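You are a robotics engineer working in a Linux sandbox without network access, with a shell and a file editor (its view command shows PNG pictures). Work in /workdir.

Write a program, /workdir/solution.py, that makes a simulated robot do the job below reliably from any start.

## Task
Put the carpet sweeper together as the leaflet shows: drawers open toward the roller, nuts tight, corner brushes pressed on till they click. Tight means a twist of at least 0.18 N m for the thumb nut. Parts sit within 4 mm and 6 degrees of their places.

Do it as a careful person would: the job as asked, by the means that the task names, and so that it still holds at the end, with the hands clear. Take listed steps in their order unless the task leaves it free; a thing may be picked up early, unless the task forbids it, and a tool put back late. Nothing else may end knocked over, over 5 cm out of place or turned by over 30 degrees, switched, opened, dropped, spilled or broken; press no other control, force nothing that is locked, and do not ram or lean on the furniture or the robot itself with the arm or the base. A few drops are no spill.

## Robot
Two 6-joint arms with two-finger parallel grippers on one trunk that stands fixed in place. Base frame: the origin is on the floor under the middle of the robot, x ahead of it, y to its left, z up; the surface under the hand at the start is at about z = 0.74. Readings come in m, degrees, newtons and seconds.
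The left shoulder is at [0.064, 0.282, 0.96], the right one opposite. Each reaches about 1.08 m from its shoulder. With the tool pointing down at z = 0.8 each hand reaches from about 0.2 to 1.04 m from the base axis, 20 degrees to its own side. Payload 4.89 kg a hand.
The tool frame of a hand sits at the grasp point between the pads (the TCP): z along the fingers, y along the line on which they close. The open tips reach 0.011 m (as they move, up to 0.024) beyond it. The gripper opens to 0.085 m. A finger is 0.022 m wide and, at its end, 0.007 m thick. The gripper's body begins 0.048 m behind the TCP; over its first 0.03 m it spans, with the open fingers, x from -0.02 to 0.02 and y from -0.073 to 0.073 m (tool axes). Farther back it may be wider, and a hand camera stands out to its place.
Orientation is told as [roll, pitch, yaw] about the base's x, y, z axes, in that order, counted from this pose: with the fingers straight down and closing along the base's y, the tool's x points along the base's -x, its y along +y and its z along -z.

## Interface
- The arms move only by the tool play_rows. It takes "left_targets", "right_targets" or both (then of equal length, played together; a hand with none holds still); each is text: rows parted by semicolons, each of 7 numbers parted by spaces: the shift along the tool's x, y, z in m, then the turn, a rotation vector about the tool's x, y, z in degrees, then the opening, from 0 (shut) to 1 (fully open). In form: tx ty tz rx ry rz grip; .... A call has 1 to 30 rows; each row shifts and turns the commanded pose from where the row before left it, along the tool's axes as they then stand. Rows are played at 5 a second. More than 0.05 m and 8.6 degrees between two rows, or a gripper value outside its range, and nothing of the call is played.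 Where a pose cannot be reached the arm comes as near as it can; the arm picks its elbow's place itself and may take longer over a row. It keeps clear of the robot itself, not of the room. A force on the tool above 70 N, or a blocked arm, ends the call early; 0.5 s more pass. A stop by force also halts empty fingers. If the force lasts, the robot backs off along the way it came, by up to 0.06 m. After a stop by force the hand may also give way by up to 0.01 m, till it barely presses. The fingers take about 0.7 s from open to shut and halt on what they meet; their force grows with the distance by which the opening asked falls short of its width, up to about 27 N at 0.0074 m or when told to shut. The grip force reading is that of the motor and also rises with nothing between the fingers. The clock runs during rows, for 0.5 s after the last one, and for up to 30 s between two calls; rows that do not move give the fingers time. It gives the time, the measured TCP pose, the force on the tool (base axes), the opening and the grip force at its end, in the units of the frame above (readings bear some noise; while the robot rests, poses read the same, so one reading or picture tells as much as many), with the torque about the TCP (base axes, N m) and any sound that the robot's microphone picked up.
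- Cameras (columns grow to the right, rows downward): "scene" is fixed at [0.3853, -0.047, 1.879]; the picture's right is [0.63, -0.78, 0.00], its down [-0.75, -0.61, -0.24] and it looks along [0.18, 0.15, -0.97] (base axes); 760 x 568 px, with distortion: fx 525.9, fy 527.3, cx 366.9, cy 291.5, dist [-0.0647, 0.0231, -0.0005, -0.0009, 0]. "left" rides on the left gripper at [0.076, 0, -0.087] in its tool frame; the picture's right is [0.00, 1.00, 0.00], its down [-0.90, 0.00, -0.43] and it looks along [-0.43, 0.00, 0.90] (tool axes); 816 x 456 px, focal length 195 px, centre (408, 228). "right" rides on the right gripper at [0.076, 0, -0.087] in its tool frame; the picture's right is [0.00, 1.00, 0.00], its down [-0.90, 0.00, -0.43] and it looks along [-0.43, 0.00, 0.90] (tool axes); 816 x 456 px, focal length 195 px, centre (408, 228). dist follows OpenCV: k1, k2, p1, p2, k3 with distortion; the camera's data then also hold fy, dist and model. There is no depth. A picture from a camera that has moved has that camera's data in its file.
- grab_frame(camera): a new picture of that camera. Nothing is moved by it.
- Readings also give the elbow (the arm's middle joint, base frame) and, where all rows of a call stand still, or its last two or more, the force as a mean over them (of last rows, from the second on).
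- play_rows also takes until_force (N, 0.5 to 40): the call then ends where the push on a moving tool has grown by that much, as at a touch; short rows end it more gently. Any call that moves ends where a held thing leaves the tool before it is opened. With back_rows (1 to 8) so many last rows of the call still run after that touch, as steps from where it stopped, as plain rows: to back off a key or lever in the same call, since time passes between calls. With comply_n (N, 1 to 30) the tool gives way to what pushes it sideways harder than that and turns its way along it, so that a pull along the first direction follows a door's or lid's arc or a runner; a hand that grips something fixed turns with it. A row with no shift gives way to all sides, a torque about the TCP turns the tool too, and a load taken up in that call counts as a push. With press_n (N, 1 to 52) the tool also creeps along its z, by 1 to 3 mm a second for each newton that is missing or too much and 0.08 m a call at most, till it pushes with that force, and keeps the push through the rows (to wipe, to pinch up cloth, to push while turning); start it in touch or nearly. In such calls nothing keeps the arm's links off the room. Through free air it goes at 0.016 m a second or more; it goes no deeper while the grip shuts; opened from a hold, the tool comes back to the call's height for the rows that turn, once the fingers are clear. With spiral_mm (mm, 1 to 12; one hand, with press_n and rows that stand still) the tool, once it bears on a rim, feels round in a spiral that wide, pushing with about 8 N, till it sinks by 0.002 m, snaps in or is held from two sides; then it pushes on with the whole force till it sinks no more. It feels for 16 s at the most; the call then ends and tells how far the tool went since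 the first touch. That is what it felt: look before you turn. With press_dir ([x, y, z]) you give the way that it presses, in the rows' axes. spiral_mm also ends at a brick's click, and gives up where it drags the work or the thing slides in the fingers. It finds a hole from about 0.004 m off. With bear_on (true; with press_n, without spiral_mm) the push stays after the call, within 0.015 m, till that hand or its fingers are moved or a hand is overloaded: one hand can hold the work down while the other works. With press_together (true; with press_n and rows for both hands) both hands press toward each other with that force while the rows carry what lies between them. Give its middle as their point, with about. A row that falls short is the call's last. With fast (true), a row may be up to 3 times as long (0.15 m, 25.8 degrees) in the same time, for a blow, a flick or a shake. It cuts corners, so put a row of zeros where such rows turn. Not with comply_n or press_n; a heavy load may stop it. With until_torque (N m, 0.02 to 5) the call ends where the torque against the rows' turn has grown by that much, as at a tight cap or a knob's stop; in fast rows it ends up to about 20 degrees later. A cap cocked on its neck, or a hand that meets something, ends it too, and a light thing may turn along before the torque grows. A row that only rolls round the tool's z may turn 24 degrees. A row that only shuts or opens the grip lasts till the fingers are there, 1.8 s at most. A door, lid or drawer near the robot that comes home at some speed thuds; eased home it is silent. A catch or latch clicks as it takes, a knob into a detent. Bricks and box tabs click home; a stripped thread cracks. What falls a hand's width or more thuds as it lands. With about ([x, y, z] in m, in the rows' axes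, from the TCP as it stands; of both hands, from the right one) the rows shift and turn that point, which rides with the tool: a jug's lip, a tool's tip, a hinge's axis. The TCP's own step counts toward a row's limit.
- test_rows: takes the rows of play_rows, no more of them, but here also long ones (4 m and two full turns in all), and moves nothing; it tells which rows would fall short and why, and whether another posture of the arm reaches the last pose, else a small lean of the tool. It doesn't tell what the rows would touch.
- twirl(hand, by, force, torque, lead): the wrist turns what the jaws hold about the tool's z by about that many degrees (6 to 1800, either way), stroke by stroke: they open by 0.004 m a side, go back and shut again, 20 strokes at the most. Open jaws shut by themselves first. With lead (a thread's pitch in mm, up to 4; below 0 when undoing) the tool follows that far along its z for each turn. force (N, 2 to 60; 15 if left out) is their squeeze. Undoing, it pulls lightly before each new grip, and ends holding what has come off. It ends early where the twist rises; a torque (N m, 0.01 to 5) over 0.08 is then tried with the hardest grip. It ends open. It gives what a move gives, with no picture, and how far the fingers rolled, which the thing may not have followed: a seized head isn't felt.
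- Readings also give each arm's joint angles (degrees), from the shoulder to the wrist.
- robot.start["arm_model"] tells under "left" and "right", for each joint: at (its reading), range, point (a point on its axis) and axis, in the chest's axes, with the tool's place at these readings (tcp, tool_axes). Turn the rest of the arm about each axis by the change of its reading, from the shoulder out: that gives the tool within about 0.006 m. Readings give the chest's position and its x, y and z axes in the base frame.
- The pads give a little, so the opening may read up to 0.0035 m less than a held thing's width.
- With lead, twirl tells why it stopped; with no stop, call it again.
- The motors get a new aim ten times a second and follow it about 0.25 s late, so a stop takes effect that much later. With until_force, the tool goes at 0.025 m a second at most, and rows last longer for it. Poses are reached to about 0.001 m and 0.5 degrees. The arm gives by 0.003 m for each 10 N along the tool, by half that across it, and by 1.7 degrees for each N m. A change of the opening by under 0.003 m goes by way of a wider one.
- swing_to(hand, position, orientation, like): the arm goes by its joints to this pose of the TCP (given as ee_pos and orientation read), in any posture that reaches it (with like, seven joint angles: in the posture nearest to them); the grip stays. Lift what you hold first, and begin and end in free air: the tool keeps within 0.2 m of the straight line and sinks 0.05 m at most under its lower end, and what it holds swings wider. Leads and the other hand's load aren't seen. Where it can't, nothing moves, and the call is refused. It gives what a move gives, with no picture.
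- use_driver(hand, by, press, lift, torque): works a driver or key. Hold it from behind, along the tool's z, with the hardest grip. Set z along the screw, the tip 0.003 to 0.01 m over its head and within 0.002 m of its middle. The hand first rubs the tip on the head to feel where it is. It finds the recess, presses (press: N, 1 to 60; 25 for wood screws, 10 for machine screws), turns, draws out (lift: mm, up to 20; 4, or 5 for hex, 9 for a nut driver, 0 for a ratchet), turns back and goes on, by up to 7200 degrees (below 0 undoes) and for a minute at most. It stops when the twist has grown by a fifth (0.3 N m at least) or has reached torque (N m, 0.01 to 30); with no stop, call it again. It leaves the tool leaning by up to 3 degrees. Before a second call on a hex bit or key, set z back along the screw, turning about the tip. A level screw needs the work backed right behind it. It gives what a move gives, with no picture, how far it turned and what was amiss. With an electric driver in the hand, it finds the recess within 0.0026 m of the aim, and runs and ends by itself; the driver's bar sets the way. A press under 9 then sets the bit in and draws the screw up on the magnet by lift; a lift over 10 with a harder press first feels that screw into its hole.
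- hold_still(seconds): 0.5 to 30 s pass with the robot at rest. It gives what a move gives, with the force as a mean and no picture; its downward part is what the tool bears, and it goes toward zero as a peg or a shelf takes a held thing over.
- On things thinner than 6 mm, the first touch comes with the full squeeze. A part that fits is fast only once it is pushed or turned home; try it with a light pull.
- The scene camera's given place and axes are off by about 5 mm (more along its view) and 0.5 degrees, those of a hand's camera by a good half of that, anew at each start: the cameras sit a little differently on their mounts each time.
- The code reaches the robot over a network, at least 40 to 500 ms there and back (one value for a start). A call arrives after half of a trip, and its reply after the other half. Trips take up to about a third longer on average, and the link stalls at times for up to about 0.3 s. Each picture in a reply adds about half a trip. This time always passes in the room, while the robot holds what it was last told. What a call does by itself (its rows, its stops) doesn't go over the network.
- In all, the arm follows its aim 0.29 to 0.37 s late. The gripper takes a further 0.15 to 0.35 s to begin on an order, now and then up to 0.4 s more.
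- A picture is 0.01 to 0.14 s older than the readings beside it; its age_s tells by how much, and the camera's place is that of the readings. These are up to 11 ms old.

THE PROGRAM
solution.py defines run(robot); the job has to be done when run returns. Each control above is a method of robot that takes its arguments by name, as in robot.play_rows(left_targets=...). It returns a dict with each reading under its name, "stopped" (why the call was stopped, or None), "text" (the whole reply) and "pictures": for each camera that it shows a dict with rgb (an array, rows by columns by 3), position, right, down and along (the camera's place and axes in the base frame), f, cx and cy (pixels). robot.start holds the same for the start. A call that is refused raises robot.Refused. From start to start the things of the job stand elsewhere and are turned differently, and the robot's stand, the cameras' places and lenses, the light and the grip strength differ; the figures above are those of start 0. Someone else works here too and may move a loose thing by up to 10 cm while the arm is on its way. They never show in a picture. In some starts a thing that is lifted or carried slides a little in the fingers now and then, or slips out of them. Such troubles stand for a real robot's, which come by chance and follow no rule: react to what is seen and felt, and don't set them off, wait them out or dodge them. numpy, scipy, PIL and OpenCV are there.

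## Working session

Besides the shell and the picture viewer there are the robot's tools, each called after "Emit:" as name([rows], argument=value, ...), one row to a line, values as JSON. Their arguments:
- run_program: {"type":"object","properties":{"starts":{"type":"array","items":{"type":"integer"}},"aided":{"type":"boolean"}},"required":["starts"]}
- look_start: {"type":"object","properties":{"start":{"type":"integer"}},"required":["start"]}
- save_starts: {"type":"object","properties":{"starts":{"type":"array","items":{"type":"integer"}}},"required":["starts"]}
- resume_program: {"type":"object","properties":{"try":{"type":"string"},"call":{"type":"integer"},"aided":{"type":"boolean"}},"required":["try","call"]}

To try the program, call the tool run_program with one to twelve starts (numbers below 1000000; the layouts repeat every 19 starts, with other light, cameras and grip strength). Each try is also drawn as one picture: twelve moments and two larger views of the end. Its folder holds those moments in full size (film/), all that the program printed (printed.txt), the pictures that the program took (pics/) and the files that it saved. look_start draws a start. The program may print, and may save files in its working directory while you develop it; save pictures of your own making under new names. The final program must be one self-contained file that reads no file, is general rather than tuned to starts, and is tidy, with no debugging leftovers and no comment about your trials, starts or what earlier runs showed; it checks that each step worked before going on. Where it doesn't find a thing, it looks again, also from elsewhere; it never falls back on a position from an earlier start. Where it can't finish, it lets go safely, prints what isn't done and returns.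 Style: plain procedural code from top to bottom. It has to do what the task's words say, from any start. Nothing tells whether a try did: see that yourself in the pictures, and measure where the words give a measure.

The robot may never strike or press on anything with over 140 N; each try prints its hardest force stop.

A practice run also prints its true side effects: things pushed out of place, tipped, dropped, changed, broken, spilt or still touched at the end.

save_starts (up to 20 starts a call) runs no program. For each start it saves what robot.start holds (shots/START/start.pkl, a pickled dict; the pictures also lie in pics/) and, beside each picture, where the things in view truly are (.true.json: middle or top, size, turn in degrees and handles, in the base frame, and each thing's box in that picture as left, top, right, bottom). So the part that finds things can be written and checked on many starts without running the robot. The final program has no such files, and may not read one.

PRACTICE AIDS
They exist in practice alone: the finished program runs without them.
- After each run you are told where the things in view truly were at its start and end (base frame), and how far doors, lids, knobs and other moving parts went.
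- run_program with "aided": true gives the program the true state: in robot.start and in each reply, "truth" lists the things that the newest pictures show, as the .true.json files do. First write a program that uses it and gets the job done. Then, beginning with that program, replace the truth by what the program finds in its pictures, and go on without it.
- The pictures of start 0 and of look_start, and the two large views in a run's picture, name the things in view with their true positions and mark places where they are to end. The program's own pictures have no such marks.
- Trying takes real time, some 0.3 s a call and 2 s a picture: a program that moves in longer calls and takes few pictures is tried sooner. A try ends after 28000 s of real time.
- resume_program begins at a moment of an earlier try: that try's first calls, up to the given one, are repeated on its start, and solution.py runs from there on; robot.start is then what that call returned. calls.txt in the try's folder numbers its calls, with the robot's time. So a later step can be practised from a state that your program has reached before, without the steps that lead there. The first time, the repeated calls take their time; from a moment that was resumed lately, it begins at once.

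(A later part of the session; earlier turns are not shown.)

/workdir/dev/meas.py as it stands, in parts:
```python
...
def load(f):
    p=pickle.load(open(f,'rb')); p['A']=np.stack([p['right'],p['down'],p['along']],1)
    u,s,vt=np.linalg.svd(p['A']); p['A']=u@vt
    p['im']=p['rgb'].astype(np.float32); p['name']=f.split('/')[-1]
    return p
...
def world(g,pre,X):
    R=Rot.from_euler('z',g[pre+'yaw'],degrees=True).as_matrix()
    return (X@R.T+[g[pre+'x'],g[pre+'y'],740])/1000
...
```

View /workdir/v/a.png

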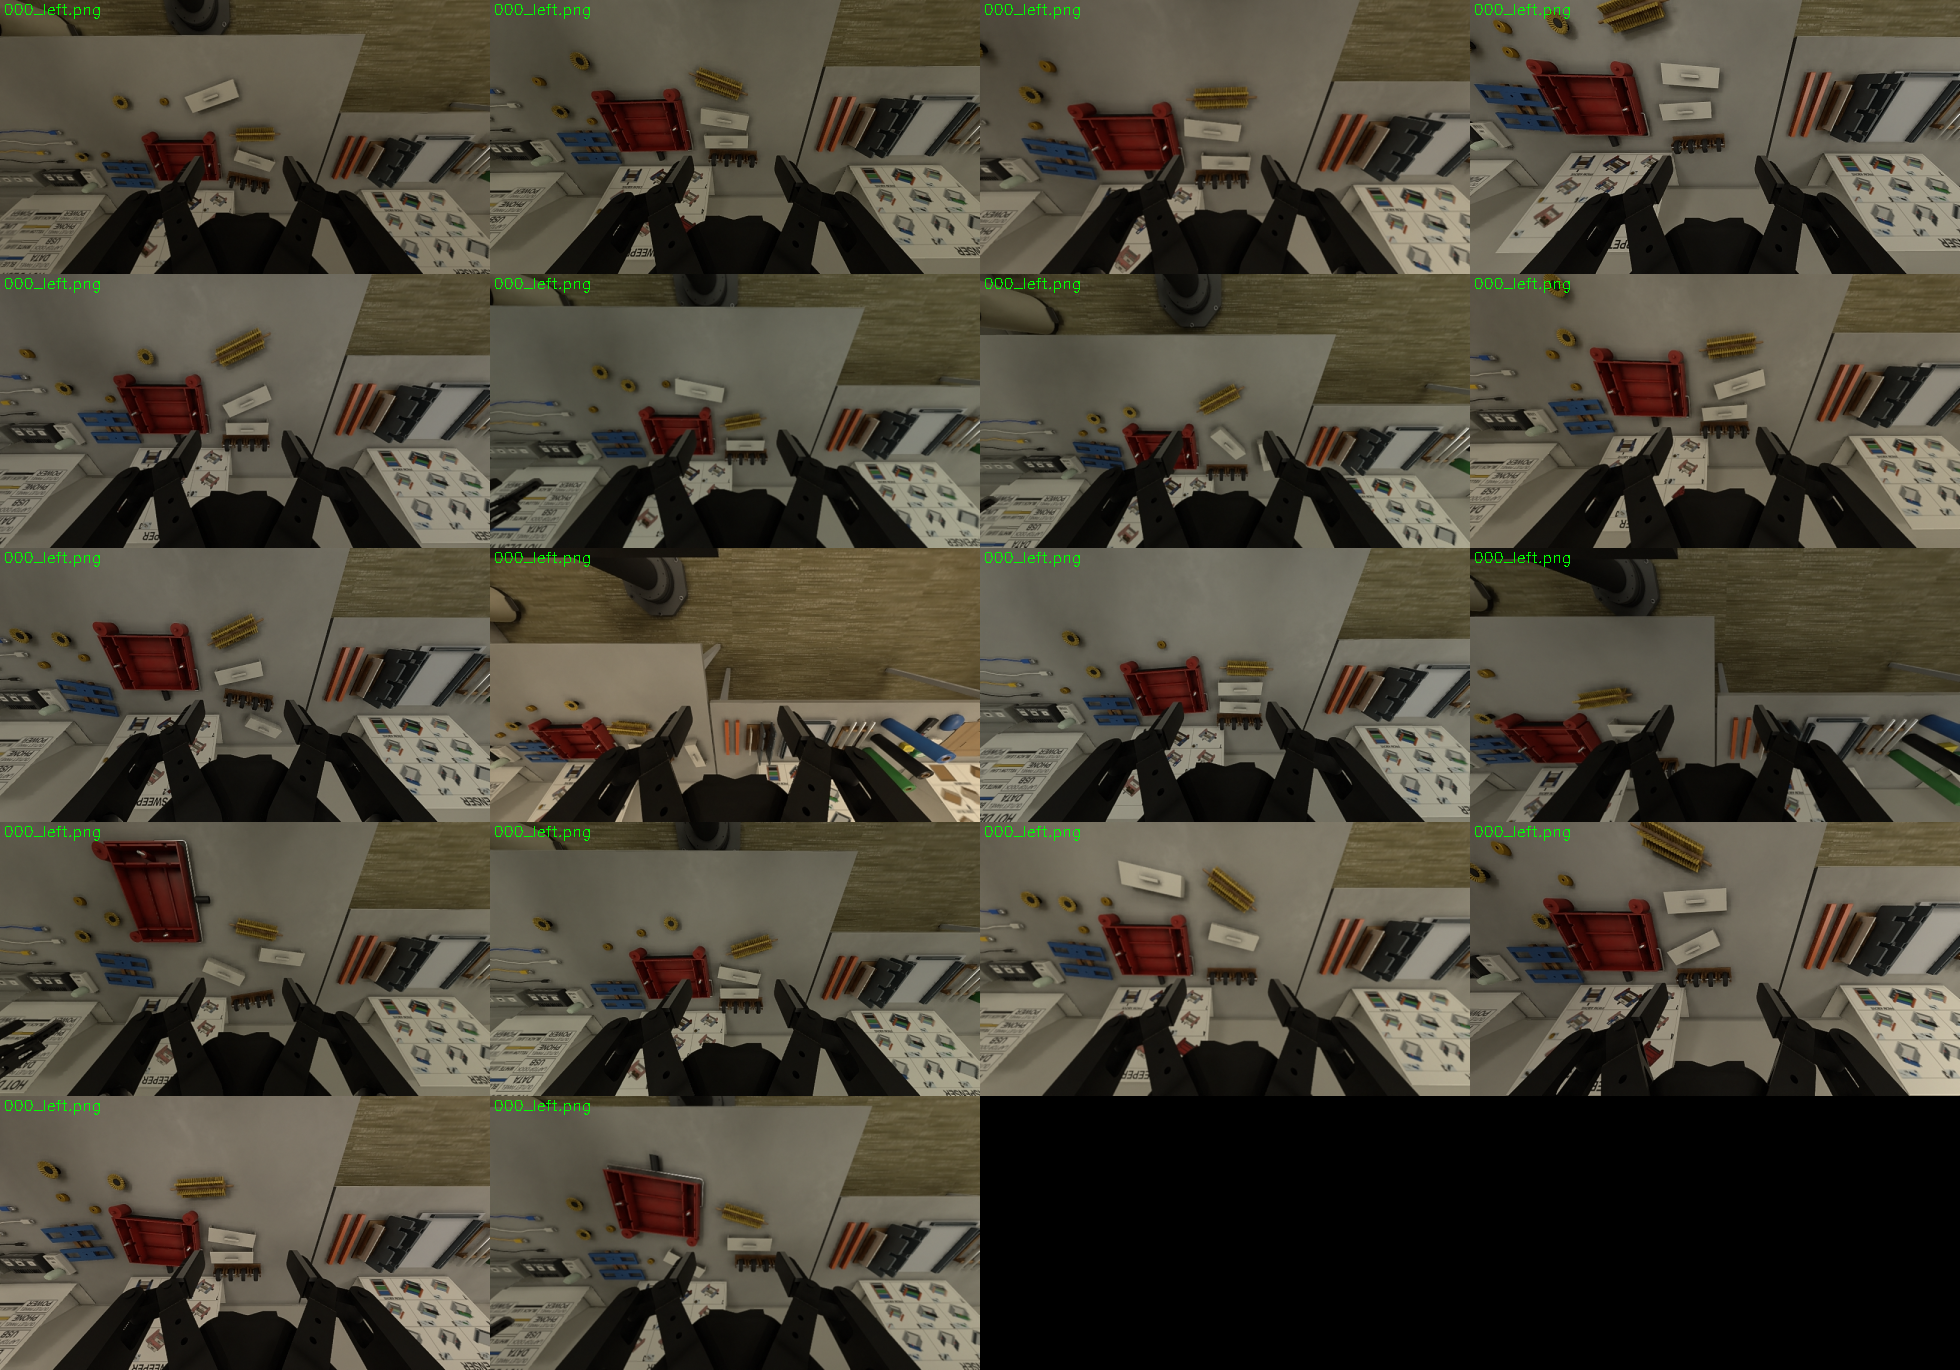

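View /workdir/v/b.png

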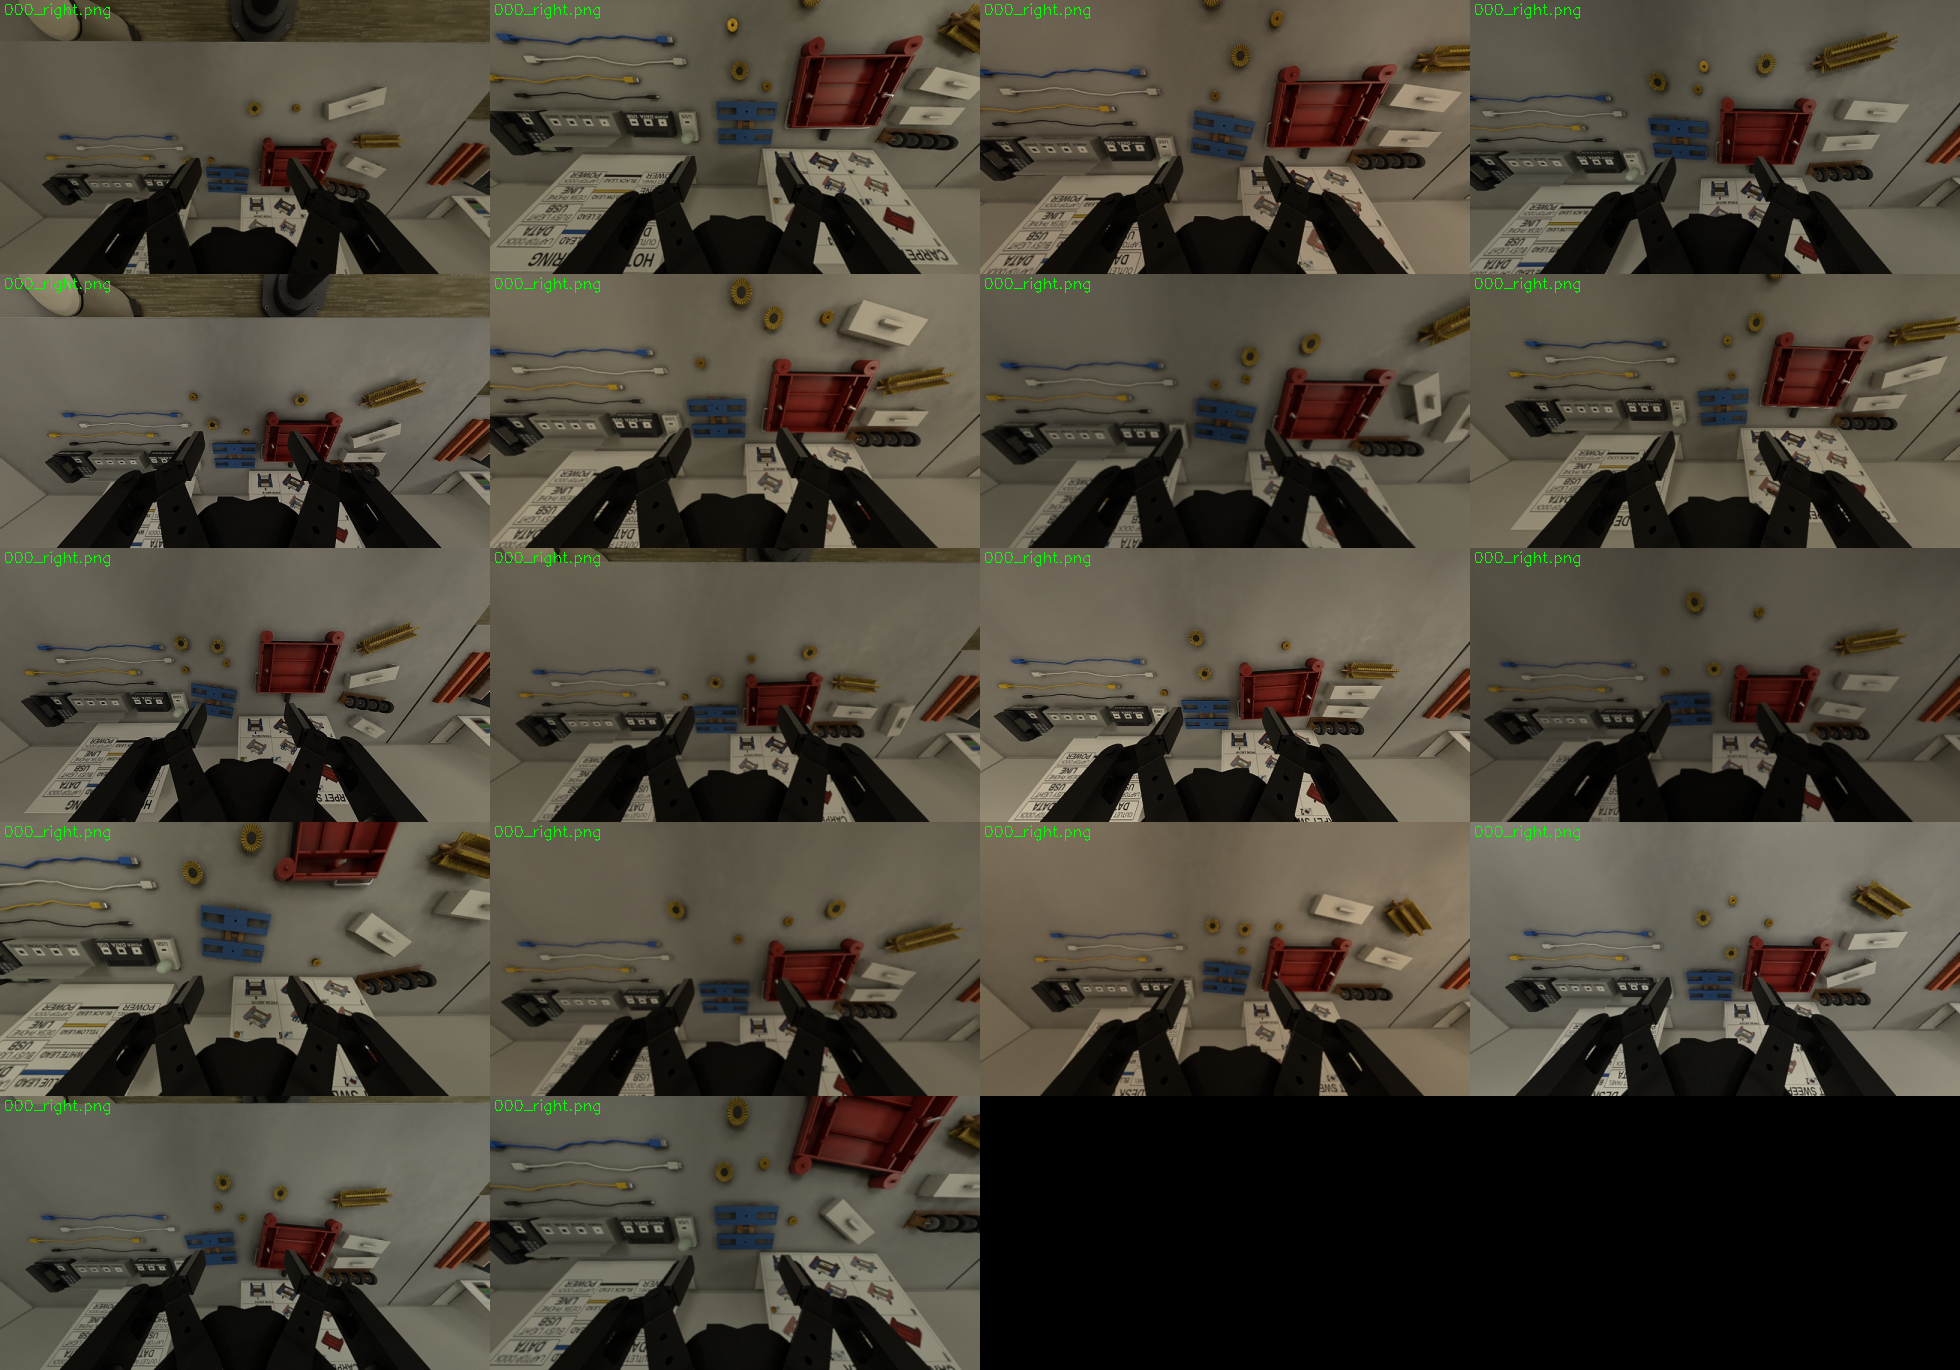

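```bash
cd /workdir && df -h . | tail -1; du -sh runs/*; ls runs/007_start0/pics | head -8; cat runs/007_start0/pics/$(ls runs/007_start0/pics | grep json | sed -n 5p); head -c 900 runs/007_start0/calls.txt; python3 - <<'E'
import pickle,numpy as np,json,glob
from scipy.spatial.transform import Rotation as Rot
np.set_printoptions(precision=4,suppress=True,linewidth=200)
sz={}
for k in range(19):
    s=pickle.load(open(f'shots/{k}/start.pkl','rb')); P=s.get('pictures',s)
    for h in('left','right'):
        p=P[h]; H=Rot.from_euler('xyz',s[h+'_orientation'],degrees=True).as_matrix()
        if k<5 or k>16: print(k,h,1000*H.T@(np.array(p['position'])-s[h+'_ee_pos']),H.T@p['along'],p['f'],p['cx'],p['cy'],s[h+'_orientation'],s[h+'_ee_pos'])
    for f in glob.glob(f'shots/{k}/pics/*.true.json'):
        for t in json.load(open(f))['things']: sz.setdefault(t['name'],set()).add(tuple(t['size']))
print(p.keys(),p['position'],p['along'])
for n,v in sz.items(): print(n,v)
for f in 's0 s3 s9 s12 s14'.split():
    r=pickle.load(open(f'runs/003_start0/{f}.pkl','rb'))['read']
    print(r['left_ee_pos'],r['left_orientation'],r['left_joint angles'],r['right_ee_pos'],r['right_orientation'],r['right_joint angles'])
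print(s['arm_model']['left'])
E
```

```text
/dev/vda        252G  1.8G   80G   3% /
28M	runs/002_start0
60M	runs/003_start0
13M	runs/004_start0
35M	runs/005_start0
27M	runs/006_start0
83M	runs/007_start0
21M	runs/008_start0
24M	runs/009_start0
21M	runs/010_start0
089_left.json
089_left.png
092_left.json
092_left.png
095_left.json
095_left.png
099_left.json
099_left.png
{"position": [0.5977, 0.4712, 0.8863], "right": [0.9962, -0.0869, 0.0003], "down": [-0.0787, -0.9006, 0.4274], "along": [-0.0368, -0.4258, -0.904], "f": 194.9, "cx": 408.0, "cy": 228.0, "age_s": 0.029}1 2.2 s play_rows
2 2.6 s test_rows
3 3.1 s test_rows
4 3.6 s test_rows
5 4.0 s test_rows
6 5.9 s play_rows
7 9.2 s play_rows
8 9.6 s grab_frame
9 11.3 s play_rows
10 12.4 s play_rows
11 13.9 s play_rows
12 14.3 s grab_frame
13 16.4 s play_rows
14 16.6 s grab_frame
15 18.4 s play_rows
16 18.8 s grab_frame
17 22.7 s play_rows
18 23.8 s play_rows
19 25.2 s play_rows
20 26.4 s play_rows
21 27.9 s hold_still
22 29.0 s play_rows
23 30.5 s hold_still
24 31.8 s play_rows
25 33.2 s hold_still
26 34.3 s play_rows
27 35.7 s hold_still
28 37.0 s play_rows
29 38.5 s hold_still
30 39.6 s play_rows
31 41.1 s hold_still
32 42.4 s play_rows
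33 43.8 s hold_still
34 44.9 s play_rows
35 46.7 s play_rows
36 48.1 s play_rows
37 49.9 s play_rows
38 51.6 s play_rows
39 53.1 s play_rows
40 55.8 s play_rows
41 56.9 s play_rows
42 60.4 s play_rows
43 60.8 s grab_frame
44 62.5 s play_rows
45 63.6 s play_rows
46 650 left [-76.    0.3  85.9] [ 0.4288 -0.0001 -0.9034] 194.9 408.0 228.0 [0.0, 0.0, 0.0] [0.5878, 0.2997, 1.0395]
0 right [-76.8   0.8  86.8] [ 0.4287 -0.0001 -0.9035] 194.9 408.0 228.0 [0.0, 0.0, 0.0] [0.5902, -0.2159, 1.0529]
1 left [-76.3   0.5  86. ] [ 0.4301  0.0003 -0.9028] 194.9 408.0 228.0 [0.0, 0.0, 0.0] [0.5706, 0.3331, 1.078]
1 right [-77.1  -0.4  87.1] [ 0.4302  0.0006 -0.9027] 194.9 408.0 228.0 [0.0, 0.0, 0.0] [0.546, -0.127, 1.0724]
2 left [-75.9  -0.7  85.8] [ 0.431  -0.0004 -0.9024] 194.9 408.0 228.0 [0.0, 0.0, 0.0] [0.5678, 0.2996, 1.0834]
2 right [-76.    0.6  86.9] [ 0.4313 -0.0005 -0.9023] 194.9 408.0 228.0 [0.0, 0.0, 0.0] [0.6929, -0.3302, 1.0363]
3 left [-75.9  -1.   85.3] [ 0.4289 -0.0006 -0.9034] 194.9 408.0 228.0 [0.0, 0.0, 0.0] [0.529, 0.2819, 1.0052]
3 right [-75.5   0.8  86.9] [ 0.429  -0.0005 -0.9032] 194.9 408.0 228.0 [0.0, 0.0, 0.0] [0.6164, -0.2895, 1.0095]
4 left [-75.6   0.5  85.6] [ 0.4315 -0.0004 -0.9021] 194.9 408.0 228.0 [0.0, 0.0, 0.0] [0.6418, 0.455, 1.0738]
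4 right [-77.1994   0.5868  87.0991] [ 0.4311 -0.0015 -0.9023] 194.9 408.0 228.0 [0.1, 0.0, 0.1] [0.5542, -0.0848, 1.0204]
17 left [-75.6  -0.6  85.6] [ 0.4307 -0.0006 -0.9025] 194.9 408.0 228.0 [0.0, 0.0, 0.0] [0.597, 0.2919, 1.0588]
17 right [-75.9   1.   87.1] [ 0.4303 -0.0003 -0.9027] 194.9 408.0 228.0 [0.0, 0.0, 0.0] [0.5654, -0.2128, 1.0601]
18 left [-75.7   0.9  85.5] [ 0.4291 -0.0003 -0.9032] 194.9 408.0 228.0 [0.0, 0.0, 0.0] [0.5149, 0.2212, 1.0667]
18 right [-77.4   0.3  86.9] [ 0.4291 -0.0005 -0.9033] 194.9 408.0 228.0 [0.0, 0.0, 0.0] [0.7212, -0.3268, 1.0132]
dict_keys(['position', 'right', 'down', 'along', 'f', 'cx', 'cy', 'age_s', 'rgb']) [ 0.6438 -0.3265  1.1001] [ 0.4291 -0.0005 -0.9033]
sweeper shell {(0.295, 0.283, 0.057)}
brush roller {(0.049, 0.054, 0.194)}
sweeper wheel {(0.054, 0.054, 0.041)}
dust drawer {(0.166, 0.054, 0.048)}
axle plate {(0.058, 0.188, 0.007)}
thumb nut {(0.026, 0.026, 0.013)}
corner brush {(0.046, 0.046, 0.022)}
plate rest {(0.054, 0.16, 0.01)}
wheel cradle {(0.204, 0.06, 0.038)}
white plug {(0.016, 0.01, 0.045)}
blue plug {(0.015, 0.013, 0.049)}
keeper bar {(0.016, 0.219, 0.017)}
sweeper leaflet {(0.42, 0.193, 0.265)}
[0.4622, -0.0222, 0.8595] [0.0, 25.2, -89.9] [42.2, 33.6, 0.0, 88.0, 104.0, 108.4, -44.9] [0.5504, -0.5007, 1.05] [0.0, 0.0, 0.0] [-25.0, -0.3, 0.0, 104.0, 103.7, 90.0, -25.0]
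[0.4391, 0.0281, 0.8591] [0.1, 25.2, 144.3] [30.7, 16.8, 0.0, 130.8, 172.8, 87.7, 175.4] [0.5504, -0.5007, 1.05] [0.0, 0.0, 0.0] [-25.0, -0.3, 0.0, 104.0, 103.7, 90.0, -25.0]
[0.5959, -0.054, 0.8029] [0.0, 25.2, -5.7] [27.6, 52.7, 0.0, 60.6, 89.8, 80.9, 19.9] [0.5504, -0.5007, 1.05] [0.0, 0.0, 0.0] [-25.0, -0.3, 0.0, 104.0, 103.7, 90.0, -25.0]
[0.3661, 0.0079, 0.8341] [0.2, -14.5, 136.2] [38.8, 22.9, 0.0, 108.3, 116.7, 91.0, 175.1] [0.5503, -0.5007, 1.05] [0.0, 0.0, 0.0] [-25.0, -0.3, 0.0, 104.0, 103.7, 90.0, -25.0]
[0.3753, 0.0619, 0.8051] [-0.1, 25.8, 76.5] [18.6, 16.9, 0.0, 135.8, 155.3, 64.3, 95.7] [0.5503, -0.5008, 1.05] [0.0, 0.0, 0.0] [-25.0, -0.3, 0.0, 104.0, 103.7, 90.0, -25.0]
{'at': [7.94, -0.86, 0.0, 102.06, 101.2, 90.0, 7.96], 'range': [[-170.0, 170.0], [-95.0, 112.0], [0.0, 0.0], [2.0, 164.0], [-66.0, 273.0], [-170.0, 170.0], [-175.0, 175.0]], 'point': [[0.06, 0.42, 0.0], [0.0409, 0.2833, 0.0], [0.0409, 0.2833, 0.0], [0.0527, 0.4139, 0.425], [0.4336, 0.3608, 0.3488], [0.416, 0.235, 0.3488], [0.515, 0.2212, 0.2488]], 'axis': [[0.0, 0.0, -1.0], [0.1382, 0.9904, 0.0], [0.0, 0.0, 0.0], [0.1382, 0.9904, 0.0], [-0.1382, -0.9904, 0.0], [0.9904, -0.1382, -0.0001], [0.0001, 0.0, 1.0]], 'slides': [False, False, False, False, False, False, False], 'tcp': [0.515, 0.2212, 0.1067], 'tool_axes': [[-1.0, -0.0004, 0.0001], [-0.0004, 1.0, 0.0], [-0.0001, 0.0, -1.0]]}
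```

```bash
cd /workdir && python3 - <<'E'
import pickle,numpy as np,json,glob
from scipy.spatial.transform import Rotation as Rot
np.set_printoptions(precision=2,suppress=True,linewidth=200)
for f in sorted(glob.glob('runs/003_start0/s[0-5].pkl')+glob.glob('runs/007_start0/[wp]0*.pkl')+glob.glob('runs/008_start0/n*.pkl')):
    p=pickle.load(open(f,'rb')); r=p['read']
    h=min(('left','right'),key=lambda h:np.linalg.norm(p['position']-r[h+'_ee_pos']))
    H=Rot.from_euler('xyz',r[h+'_orientation'],degrees=True).as_matrix()
    print(f[-12:],h,1000*H.T@(np.array(p['position'])-r[h+'_ee_pos']),1000*H.T@p['along'],1000*H.T@p['right'],r[h+'_ee_pos'],r[h+'_orientation'],round(p['age_s'],2))
E
```

```text
tart0/s0.pkl left [-75.75   0.66  85.82] [ 429.49   -0.91 -903.08] [   1.24 1000.     -0.41] [0.4622, -0.0222, 0.8595] [0.0, 25.2, -89.9] 0.06
tart0/s1.pkl left [-75.59   0.4   86.21] [ 428.48   -0.55 -903.55] [  -0.3  1000.     -0.76] [0.4936, 0.0098, 0.859] [0.2, 25.4, 0.0] 0.04
tart0/s2.pkl left [-75.88  -0.59  85.68] [ 431.23    1.57 -902.24] [   0.13 1000.      1.81] [0.4621, 0.041, 0.8601] [-0.1, 25.5, 90.1] 0.04
tart0/s3.pkl left [-76.21  -0.51  86.15] [ 431.25    0.8  -902.25] [  0.3  999.96   1.05] [0.4391, 0.0281, 0.8591] [0.1, 25.2, 144.3] 0.04
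tart0/s4.pkl left [-76.18  -0.55  85.64] [ 430.73    1.67 -902.47] [   1.05 1000.01    2.28] [0.4576, -0.0388, 0.9031] [-0.1, -9.3, 84.2] 0.05
tart0/s5.pkl left [-75.87   0.56  85.86] [ 428.36    0.43 -903.6 ] [   0.59 1000.01    0.78] [0.415, 0.0141, 0.9036] [-0.3, -9.6, -5.6] 0.04
art0/p0a.pkl right [-76.73  -0.43  86.77] [ 429.06    0.03 -903.32] [  -1.45 1000.     -0.63] [0.6564, -0.2603, 0.861] [0.3, -0.2, -81.7] 0.04
art0/p0b.pkl right [-76.92  -0.69  86.83] [ 431.      0.02 -902.4 ] [  -1.43 1000.04   -0.76] [0.6563, -0.2595, 0.769] [-0.1, 0.2, -82.0] 0.04
art0/p0c.pkl right [-76.93  -0.56  86.83] [ 430.54   -1.07 -902.61] [   0.22 1000.05   -1.15] [0.6563, -0.2595, 0.7693] [-0.1, 0.2, -81.9] 0.02
art0/p0d.pkl right [-76.99  -0.31  86.9 ] [ 430.67   -2.14 -902.51] [  0.7  999.98  -2.15] [0.6554, -0.2599, 0.862] [-0.1, 0.0, -81.9] 0.05
art0/p0e.pkl right [-76.84  -0.35  87.03] [ 430.45   -2.13 -902.61] [  0.28 999.95  -2.25] [0.3533, 0.056, 0.8254] [-0.1, 0.2, -86.7] 0.04
art0/p0f.pkl right [-76.61  -0.43  86.83] [ 430.7    -2.26 -902.45] [   0.57 1000.02   -2.25] [0.3534, 0.0564, 0.7982] [0.1, -0.1, -86.7] 0.03
art0/p0g.pkl right [-77.3   -0.29  87.34] [ 431.51   -2.21 -902.15] [   0.67 1000.02   -2.15] [0.3513, 0.0544, 0.8603] [0.1, -0.1, -86.7] 0.03
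art0/w0a.pkl left [-75.85   0.25  85.6 ] [ 430.21    0.55 -902.71] [ -0.27 999.97   0.41] [0.7945, 0.2868, 0.8782] [0.2, 0.0, -9.6] 0.05
art0/w0b.pkl left [-75.65   0.29  85.9 ] [ 428.46    0.59 -903.64] [  -0.59 1000.01    0.35] [0.7943, 0.2841, 0.8056] [-0.1, -0.6, -9.6] 0.03
art0/w0c.pkl left [-75.55   0.31  85.9 ] [ 428.41    0.89 -903.64] [ -0.69 999.99   0.65] [0.7942, 0.2841, 0.8058] [-0.1, -0.6, -9.6] 0.03
art0/w0d.pkl left [-76.09  -0.08  86.44] [ 428.21    0.03 -903.61] [   0.36 1000.06    0.16] [0.7948, 0.2838, 0.8738] [0.1, 0.2, -9.9] 0.05
art0/w0e.pkl left [-76.16  -0.37  85.87] [ 430.42    1.69 -902.61] [   0.72 1000.02    2.3 ] [0.5664, 0.0834, 0.8212] [0.0, -0.2, 93.4] 0.03
art0/w0f.pkl left [-76.24  -0.68  85.73] [ 431.24    2.58 -902.3 ] [  -0.73 1000.      2.53] [0.5656, 0.083, 0.8118] [-0.3, 0.2, 93.3] 0.05
art0/w0g.pkl left [-75.93  -0.38  85.87] [ 430.34   -0.84 -902.61] [   4.39 1000.03    1.18] [0.565, 0.0829, 0.8749] [0.0, -0.2, 93.1] 0.03
art0/n0a.pkl right [-76.4    0.94  87.2 ] [ 428.7    -2.06 -903.4 ] [   0.61 1000.01   -1.99] [0.5794, -0.2806, 0.8614] [0.2, 0.0, -0.2] 0.02
art0/n0b.pkl right [-77.01   0.65  87.13] [ 429.74    0.01 -902.92] [  -0.55 1000.02   -0.24] [0.5793, -0.2783, 0.7653] [0.3, 0.2, -0.3] 0.03
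art0/n0c.pkl right [-77.01   0.65  86.93] [ 429.64   -0.09 -902.92] [  -0.55 1000.02   -0.34] [0.5793, -0.2783, 0.7656] [0.3, 0.2, -0.3] 0.05
art0/n0d.pkl right [-76.85   0.24  86.9 ] [ 429.29    0.05 -903.16] [  -0.45 1000.01   -0.05] [0.5785, -0.2787, 0.8612] [-0.1, -0.3, -0.3] 0.05
art0/n0e.pkl right [-77.05   0.3   86.93] [ 429.01    0.4  -903.26] [   0.57 1000.02    0.61] [0.3554, 0.0103, 0.8285] [0.2, -0.1, -0.3] 0.05
art0/n0f.pkl right [-77.5    0.48  87.9 ] [ 429.91    0.05 -902.91] [   0.49 1000.01    0.31] [0.3557, 0.011, 0.8204] [0.2, 0.0, 0.2] 0.02
art0/n0g.pkl right [-76.65   1.08  86.9 ] [ 428.31    0.33 -903.61] [  0.35 999.97   0.53] [0.3547, 0.0096, 0.8174] [0.6, -0.3, 0.2] 0.02
rt0/n0t0.pkl right [-76.7    0.51  86.94] [ 429.04    0.62 -903.3 ] [  -0.28 1000.02    0.5 ] [0.3547, 0.0101, 0.8164] [1.1, -0.4, 0.4] 0.02
rt0/n0t1.pkl right [-76.41   0.53  87.33] [ 428.56    0.14 -903.54] [  1.   999.98   0.63] [0.3546, 0.0099, 0.8152] [1.7, -0.6, 0.4] 0.05
rt0/n0t2.pkl right [-76.64   0.3   86.68] [ 429.29    0.1  -903.17] [  -0.4  1000.01   -0.1 ] [0.3539, 0.0101, 0.8142] [2.0, -0.4, 0.8] 0.02
rt0/n0t3.pkl right [-76.64  -0.39  86.82] [ 429.14   -1.16 -903.22] [   0.3 1000.    -1.1] [0.354, 0.0101, 0.8141] [0.7, 1.9, -82.0] 0.04
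```

```bash
cd /workdir && python3 - <<'E'
import pickle,numpy as np,json,glob
from scipy.spatial.transform import Rotation as Rot
np.set_printoptions(precision=2,suppress=True,linewidth=200)
D={'left':[],'right':[]}
for f in sorted(glob.glob('runs/0*/*.pkl')):
    p=pickle.load(open(f,'rb')); r=p['read']
    h=min(('left','right'),key=lambda h:np.linalg.norm(p['position']-r[h+'_ee_pos']))
    if np.linalg.norm(p['position']-r[h+'_ee_pos'])>.13: continue
    H=Rot.from_euler('xyz',r[h+'_orientation'],degrees=True).as_matrix()
    A=np.stack([p['right'],p['down'],p['along']],1)
    D[h].append((H,1000*(np.array(p['position'])-r[h+'_ee_pos']),A,f))
for h,L in D.items():
    M=np.vstack([np.hstack([H,np.eye(3)]) for H,d,A,f in L]); y=np.concatenate([d for H,d,A,f in L])
    x=np.linalg.lstsq(M,y,rcond=None)[0]; r=(M@x-y).reshape(-1,3)
    print(h,len(L),x,r.std(0))
    Am=np.mean([H.T@A for H,d,A,f in L],0); print(np.degrees(np.arctan2(Am[0,2],-Am[2,2])))
    e=np.array([Rot.from_matrix(A@Am.T@H.T).as_rotvec(degrees=True) for H,d,A,f in L]); print(e.mean(0),e.std(0))
o=[]
for k in range(19):
    s=pickle.load(open(f'shots/{k}/start.pkl','rb')); P=s.get('pictures',s)
    o.append(np.concatenate([1000*(np.array(P[h]['position'])-s[h+'_ee_pos']) for h in('left','right')]+[1000*(np.array(s['arm_model'][h]['tcp'])+s['chest position']-s[h+'_ee_pos']) for h in('left','right')]))
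print(np.array(o)); print(np.mean(o,0))
E
```

```text
left 105 [-76.3    0.01  86.67   0.53   0.22  -0.77] [0.21 0.19 0.23]
25.444350506217162
[ 0.01  0.07 -0.  ] [0.05 0.05 0.04]
right 68 [-76.29  -0.04  86.7   -0.51   0.56   0.2 ] [0.21 0.2  0.25]
25.44723019091547
[-0.    0.07  0.  ] [0.06 0.07 0.03]
[[-76.    0.3  85.9 -76.8   0.8  86.8  -0.1   0.1  -0.    0.1   0.3  -0.1]
 [-76.3   0.5  86.  -77.1  -0.4  87.1   0.2  -0.1  -0.1   0.1   0.    0.1]
 [-75.9  -0.7  85.8 -76.    0.6  86.9   0.1  -0.4   0.1  -0.1  -0.4   0.2]
 [-75.9  -1.   85.3 -75.5   0.8  86.9  -0.2   0.   -0.   -0.2   0.    0. ]
 [-75.6   0.5  85.6 -77.2   0.3  87.1   0.5  -0.3  -0.2   0.1  -0.4   0. ]
 [-77.1  -0.8  85.4 -75.1  -0.5  86.9  -0.1  -0.4   0.   -0.2  -0.4   0. ]
 [-75.9  -0.6  85.8 -75.3   0.6  86.7   0.2  -0.    0.2   0.3   0.1   0. ]
 [-75.3   0.2  85.6 -77.1   0.7  86.8   0.7  -0.2   0.1  -0.2  -0.3  -0.1]
 [-76.2  -1.1  85.6 -75.7   0.7  87.    0.2  -0.3   0.2  -0.1   0.    0.3]
 [-77.    0.2  85.5 -76.2  -0.8  86.8  -0.1   0.    0.1  -0.2   0.1   0.1]
 [-76.7   0.   85.9 -75.7  -0.5  86.9   0.2  -0.1  -0.2  -0.1  -0.3   0. ]
 [-75.5  -0.1  85.8 -76.3   0.6  87.1   0.1  -0.2   0.2   0.2  -0.2   0.2]
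 [-75.7  -0.2  85.3 -76.2   1.1  87.1  -0.1   0.2  -0.    0.    0.1   0.2]
 [-76.2  -0.8  85.8 -75.5   0.1  87.2   0.3  -0.    0.2   0.1   0.1   0.4]
 [-76.3  -1.   85.5 -75.2   0.3  86.9  -0.2  -0.1   0.1  -0.1  -0.2   0. ]
 [-76.9  -0.6  85.5 -75.6  -0.8  86.8   0.    0.1   0.1   0.    0.   -0.1]
 [-75.6   0.3  85.5 -77.2   1.   87.1  -0.1   0.   -0.2  -0.1   0.2  -0.1]
 [-75.6  -0.6  85.6 -75.9   1.   87.1  -0.1   0.    0.1   0.2   0.2   0. ]
 [-75.7   0.9  85.5 -77.4   0.3  86.9   0.   -0.2   0.   -0.4  -0.5  -0. ]]
[-76.07  -0.24  85.63 -76.16   0.31  86.95   0.08  -0.1    0.04  -0.03  -0.08   0.06]
```

```bash
cd /workdir
mkdir -p src && cat > src/10_base.py <<'E'
"""Puts the carpet sweeper together: drawers, roller, wheels, plates, thumb nuts, corner brushes.

Lengths are in mm and angles in degrees; heights count from the table. A pose is a 4 x 4 matrix.
A hand's frame has z up along the fingers, y along the line on which they close, and the camera
on its -x side. Every part's frame is laid so that the fingers close along its y.
"""
import cv2
import numpy as np
from scipy.spatial.transform import Rotation

TABLE = 740.0
FULL_OPENING = 85.0
SHOULDERS = {"left": (64, 282), "right": (64, -282)}
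WRIST_RANGE = 168
LOOKOUT_HEIGHT = 285

job = {}


class Trouble(Exception):
    """Something that keeps a step from going on."""


# ---------------------------------------------------------------- poses

def pose(x=0.0, y=0.0, z=0.0, yaw=0.0, pitch=0.0, roll=0.0):
    result = np.eye(4)
    result[:3, :3] = Rotation.from_euler("xyz", [roll, pitch, yaw], degrees=True).as_matrix()
    result[:3, 3] = x, y, z
    return result


def numbers(frame):
    """x, y, z, yaw, pitch and roll of a pose."""
    roll, pitch, yaw = Rotation.from_matrix(frame[:3, :3]).as_euler("xyz", degrees=True)
    return np.array([*frame[:3, 3], yaw, pitch, roll])


def nudge(change):
    """The pose made of a shift and a rotation vector."""
    result = np.eye(4)
    result[:3, :3] = Rotation.from_rotvec(change[3:6], degrees=True).as_matrix()
    result[:3, 3] = change[:3]
    return result


def change_between(first, second):
    """The shift and rotation vector from one pose to another, along the first one's axes."""
    step = np.linalg.inv(first) @ second
    return np.r_[step[:3, 3], Rotation.from_matrix(step[:3, :3]).as_rotvec(degrees=True)]


def place(frame, points):
    return np.asarray(points, float) @ frame[:3, :3].T + frame[:3, 3]


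def raised(frame, rise):
    return pose(z=rise) @ frame


def at_height(frame, z):
    return raised(frame, z - frame[2, 3])


def apart(first, second):
    """The level distance between two poses."""
    return float(np.linalg.norm(first[:2, 3] - second[:2, 3]))


def wrapped(angle):
    return (angle + 180) % 360 - 180


CAMERA_MOUNT = pose(-76.3, 0, 86.7, 90, 0, 180 - 25.445)
E
cat > src/30_motion.py <<'E'


# ---------------------------------------------------------------- moving the hands

def read_pose(arm):
    """The hand's pose by the last readings, in the frame in which its camera sees the table."""
    reply, name = job["reply"], arm["name"]
    roll, pitch, yaw = reply[name + "_orientation"]
    position = 1000 * np.array(reply[name + "_ee_pos"]) + arm["bias"] - [0, 0, arm["table"]]
    return pose(*position, yaw, pitch, roll)


def read_opening(arm):
    return 1000 * job["reply"][arm["name"] + "_opening"]


def new_arm(name):
    arm = {"name": name, "side": np.sign(SHOULDERS[name][1]), "table": TABLE,
           "mount": CAMERA_MOUNT, "bias": np.zeros(3), "pictures": 0}
    arm["aim"] = read_pose(arm)
    arm["opening"] = min(FULL_OPENING, read_opening(arm))
    return arm


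def tip_reach(opening):
    """How far the fingertips stand beyond the tool point."""
    return float(np.interp(opening, [0, 12, 25, 42, 59, 72, 85], [24, 24.2, 23.8, 22.3, 19.1, 15.6, 10.8]))


def wrist_turn(arm, frame):
    """How far the wrist stands from the middle of its range at this pose of the hand."""
    x, y, _, yaw = numbers(frame)[:4]
    shoulder = SHOULDERS[arm["name"]]
    return wrapped(yaw - np.degrees(np.arctan2(y - shoulder[1], x - shoulder[0])))


def rows_along(arm, goals, stride):
    """Rows that lead the hand through the goals, turning the way that the wrist's range allows."""
    rows, here = [], arm["aim"]
    for goal in goals:
        first, last = numbers(here), numbers(goal)
        swing = wrist_turn(arm, goal) - wrist_turn(arm, here)
        last[3] = first[3] + swing + wrapped(last[3] - first[3] - swing)
        span = last - first
        count = int(max(np.linalg.norm(span[:3]) / stride, np.linalg.norm(span[3:]) / 7.5)) + 1
        for index in range(1, count + 1):
            there = pose(*(first + span * index / count))
            rows.append(change_between(here, there) * [-0.001, 0.001, -0.001, -1, 1, -1])
            here = there
    return rows


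def targets(arm, rows):
    grip = arm["opening"] / FULL_OPENING
    text = "; ".join(" ".join(f"{value:.6f}" for value in [*row, grip]) for row in rows)
    return {arm["name"] + "_targets": text}


def play(arm, rows, **options):
    job["reply"] = job["robot"].play_rows(**targets(arm, rows), **options)
    return job["reply"]


def move(arm, *goals, stride=40, **options):
    """Moves the hand through the goals. Returns why it was stopped on the way, or None."""
    rows = rows_along(arm, goals, stride)
    for first in range(0, len(rows), 30):
        stopped = play(arm, rows[first:first + 30], **options)["stopped"]
        if stopped:
            arm["aim"] = read_pose(arm)
            return stopped
    miss = change_between(goals[-1], read_pose(arm))
    astray = np.linalg.norm(miss[:3]) > 4 or np.linalg.norm(miss[3:]) > 2.5
    arm["aim"] = goals[-1] @ nudge(miss * (1 if astray else 0.25))
    return None


def in_reach(arm, *goals):
    rows = rows_along(arm, goals, 40)
    if len(rows) > 30:
        rows = rows_along(arm, goals, 400)
    if len(rows) > 30:
        rows = [change_between(np.eye(4), np.linalg.multi_dot([np.eye(4), *map(nudge, rows[first:first + 3])]))
                for first in range(0, len(rows), 3)]
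    return "short" not in job["robot"].test_rows(**targets(arm, rows))["text"]


def travel(arm, goal, height):
    """Goes to the goal by way of the given height. Sideways it goes on the robot's side of both ends."""
    here = arm["aim"]
    start, end = at_height(here, max(height, here[2, 3])), at_height(goal, max(height, goal[2, 3]))
    way = [start] if start[2, 3] > here[2, 3] + 1 else []
    ahead = end[0, 3] - start[0, 3]
    if abs(ahead) > 30 and abs(end[1, 3] - start[1, 3]) > 60 and min(start[2, 3], end[2, 3]) < LOOKOUT_HEIGHT - 5:
        way.append(pose(x=-ahead) @ end if ahead > 0 else pose(x=ahead) @ start)
    way += [end, goal] if end[2, 3] > goal[2, 3] + 1 else [goal]
    if not in_reach(arm, *way):
        raise Trouble(f"the {arm['name']} hand can't reach {np.round(goal[:3, 3])}")
    stopped = move(arm, *way)
    if stopped:
        raise Trouble(f"the {arm['name']} hand was {stopped}")


def set_opening(arm, opening):
    """Opens or shuts the fingers and returns the opening that they came to."""
    arm["opening"] = opening
    play(arm, [np.zeros(6)] * 2)
    return read_opening(arm)


def park(arm):
    travel(arm, pose(450, 480 * arm["side"], LOOKOUT_HEIGHT + 15), LOOKOUT_HEIGHT)
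E
cat > dev/shim.py <<'E'


# ======== development shim (not part of the final program)
import pickle as _pickle, traceback as _tb
_run = run
class _Rec:
    def __init__(s, r):
        s._r = r; s.start = r.start; s.Refused = r.Refused; s.log = [('start', {}, s._strip(r.start))]
    def _strip(s, d):
        d = dict(d)
        if 'pictures' in d: d['pictures'] = {k: {a: b for a, b in v.items() if a != 'rgb'} for k, v in d['pictures'].items()}
        return d
    def __getattr__(s, n):
        def f(**kw):
            r = getattr(s._r, n)(**kw); s.log.append((n, kw, s._strip(r))); return r
        return f
def run(robot):
    rec = _Rec(robot)
    try: _run(rec)
    except Exception: print(_tb.format_exc())
    finally: _pickle.dump((rec.log, globals().get('_tags')), open('log.pkl', 'wb'))
E
cat > dev/collect.py <<'E'


_tags = []
def snap(arm, tag, truth=None):
    r = job['robot'].grab_frame(camera=arm['name'])
    _tags.append((tag, len(job['robot'].log) - 1, truth))
    for t in r.get('truth') or []:
        L = TR.setdefault(t['name'], [])
        if not any(np.linalg.norm(np.subtract(t['centre'], u['centre'])) < .02 for u in L): L.append(t)
TR = {}
def view_pose(target, yaw, pitch, dist):
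    H = pose(yaw=yaw, pitch=pitch)
    ray = H[:3, :3] @ [np.sin(np.radians(4)), 0, -np.cos(np.radians(4))]
    return pose(*(np.array(target) - dist * ray - H[:3, :3] @ CAMERA_MOUNT[:3, 3]), yaw, pitch)
def best(arm, H):
    return min((H, H @ pose(yaw=180)), key=lambda G: abs(wrist_turn(arm, G)))
def run(robot):
    job.update(robot=robot, reply=robot.start)
    A = {n: new_arm(n) for n in ('left', 'right')}
    park(A['left'])
    for n in ('right', 'left'):
        arm = A[n]
        for x, y in ((500, 270), (760, 290), (760, 0), (500, 0)):
            travel(arm, pose(x, y * arm['side'], LOOKOUT_HEIGHT), LOOKOUT_HEIGHT); snap(arm, 'survey')
        s = TR['sweeper shell'][0]
        S = pose(*(1000 * np.array(s['centre'][:2])), 0, s['yaw']) @ pose(y=-10)
        n0 = -wrist_turn(arm, at_height(pose(*S[:3, 3]), 0))
        for yaw, pitch, dist in ((-100, 20, 200), (-80, -10, 210), (-20, 0, 170), (20, 20, 210), (80, -10, 210), (100, 10, 170)):
            try: travel(arm, view_pose([*S[:2, 3], 38], n0 + yaw, pitch, dist), 110)
            except Trouble as e: print(e); continue
            snap(arm, 'calib', S)
        for name, kind, dyaw, w in ((('axle plate', 'plate', 90, 72), ('thumb nut', 'nut', None, 45), ('corner brush', 'brush', None, 64)) if n == 'right' else (('dust drawer', 'drawer', 0, 30), ('brush roller', 'roller', 90, 45), ('sweeper wheel', 'wheel', 0, 32))):
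            for t in TR.get(name, [])[:2]:
                P = pose(*(1000 * np.array(t['centre'][:2])), 0, 0 if dyaw is None else t['yaw'] + dyaw)
                H = at_height(best(arm, P), 130)
                arm['opening'] = w
                try:
                    travel(arm, H, 130); snap(arm, kind, P)
                    if kind == 'drawer':
                        for sgn in (1, -1):
                            travel(arm, at_height(H, 150) @ pose(x=40, y=85 * sgn), 150); snap(arm, 'side', P)
                except Trouble as e: print(e)
        arm['opening'] = 85
        park(arm)
    _tags.append(('truth', 0, TR))
E
cat > dev/build.py <<'E'
import sys,glob
mode=sys.argv[1] if len(sys.argv)>1 else 'dev'
if mode=='collect': fs=['src/10_base.py','src/30_motion.py','dev/collect.py','dev/shim.py']
else: fs=sorted(glob.glob('src/*.py'))+([] if mode=='final' else sys.argv[2:]+['dev/shim.py'])
open('solution.py','w').write(''.join(open(f).read() for f in fs))
if mode!='collect': open('dev/main.py','w').write(''.join(open(f).read() for f in sorted(glob.glob('src/*.py'))))
E
python3 - <<'E'
import re
s=open('/workdir/src/30_motion.py').read()
old=s[s.index('def in_reach'):s.index('def travel')]
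new='''def in_reach(arm, *goals):
    rows = rows_along(arm, goals, 100, 25)
    return "short" not in job["robot"].test_rows(**targets(arm, rows))["text"]


'''
s=s.replace(old,new).replace('def rows_along(arm, goals, stride):','def rows_along(arm, goals, stride, sweep=7.5):').replace('np.linalg.norm(span[3:]) / 7.5','np.linalg.norm(span[3:]) / sweep')
open('/workdir/src/30_motion.py','w').write(s)
E
python3 dev/build.py collect && python3 -c "
import solution as s, numpy as np
np.set_printoptions(precision=3,suppress=True); print(s.CAMERA_MOUNT)"
```

```text
[[  0.      0.903   0.43  -76.3  ]
 [  1.     -0.     -0.      0.   ]
 [  0.      0.43   -0.903  86.7  ]
 [  0.      0.      0.      1.   ]]
```

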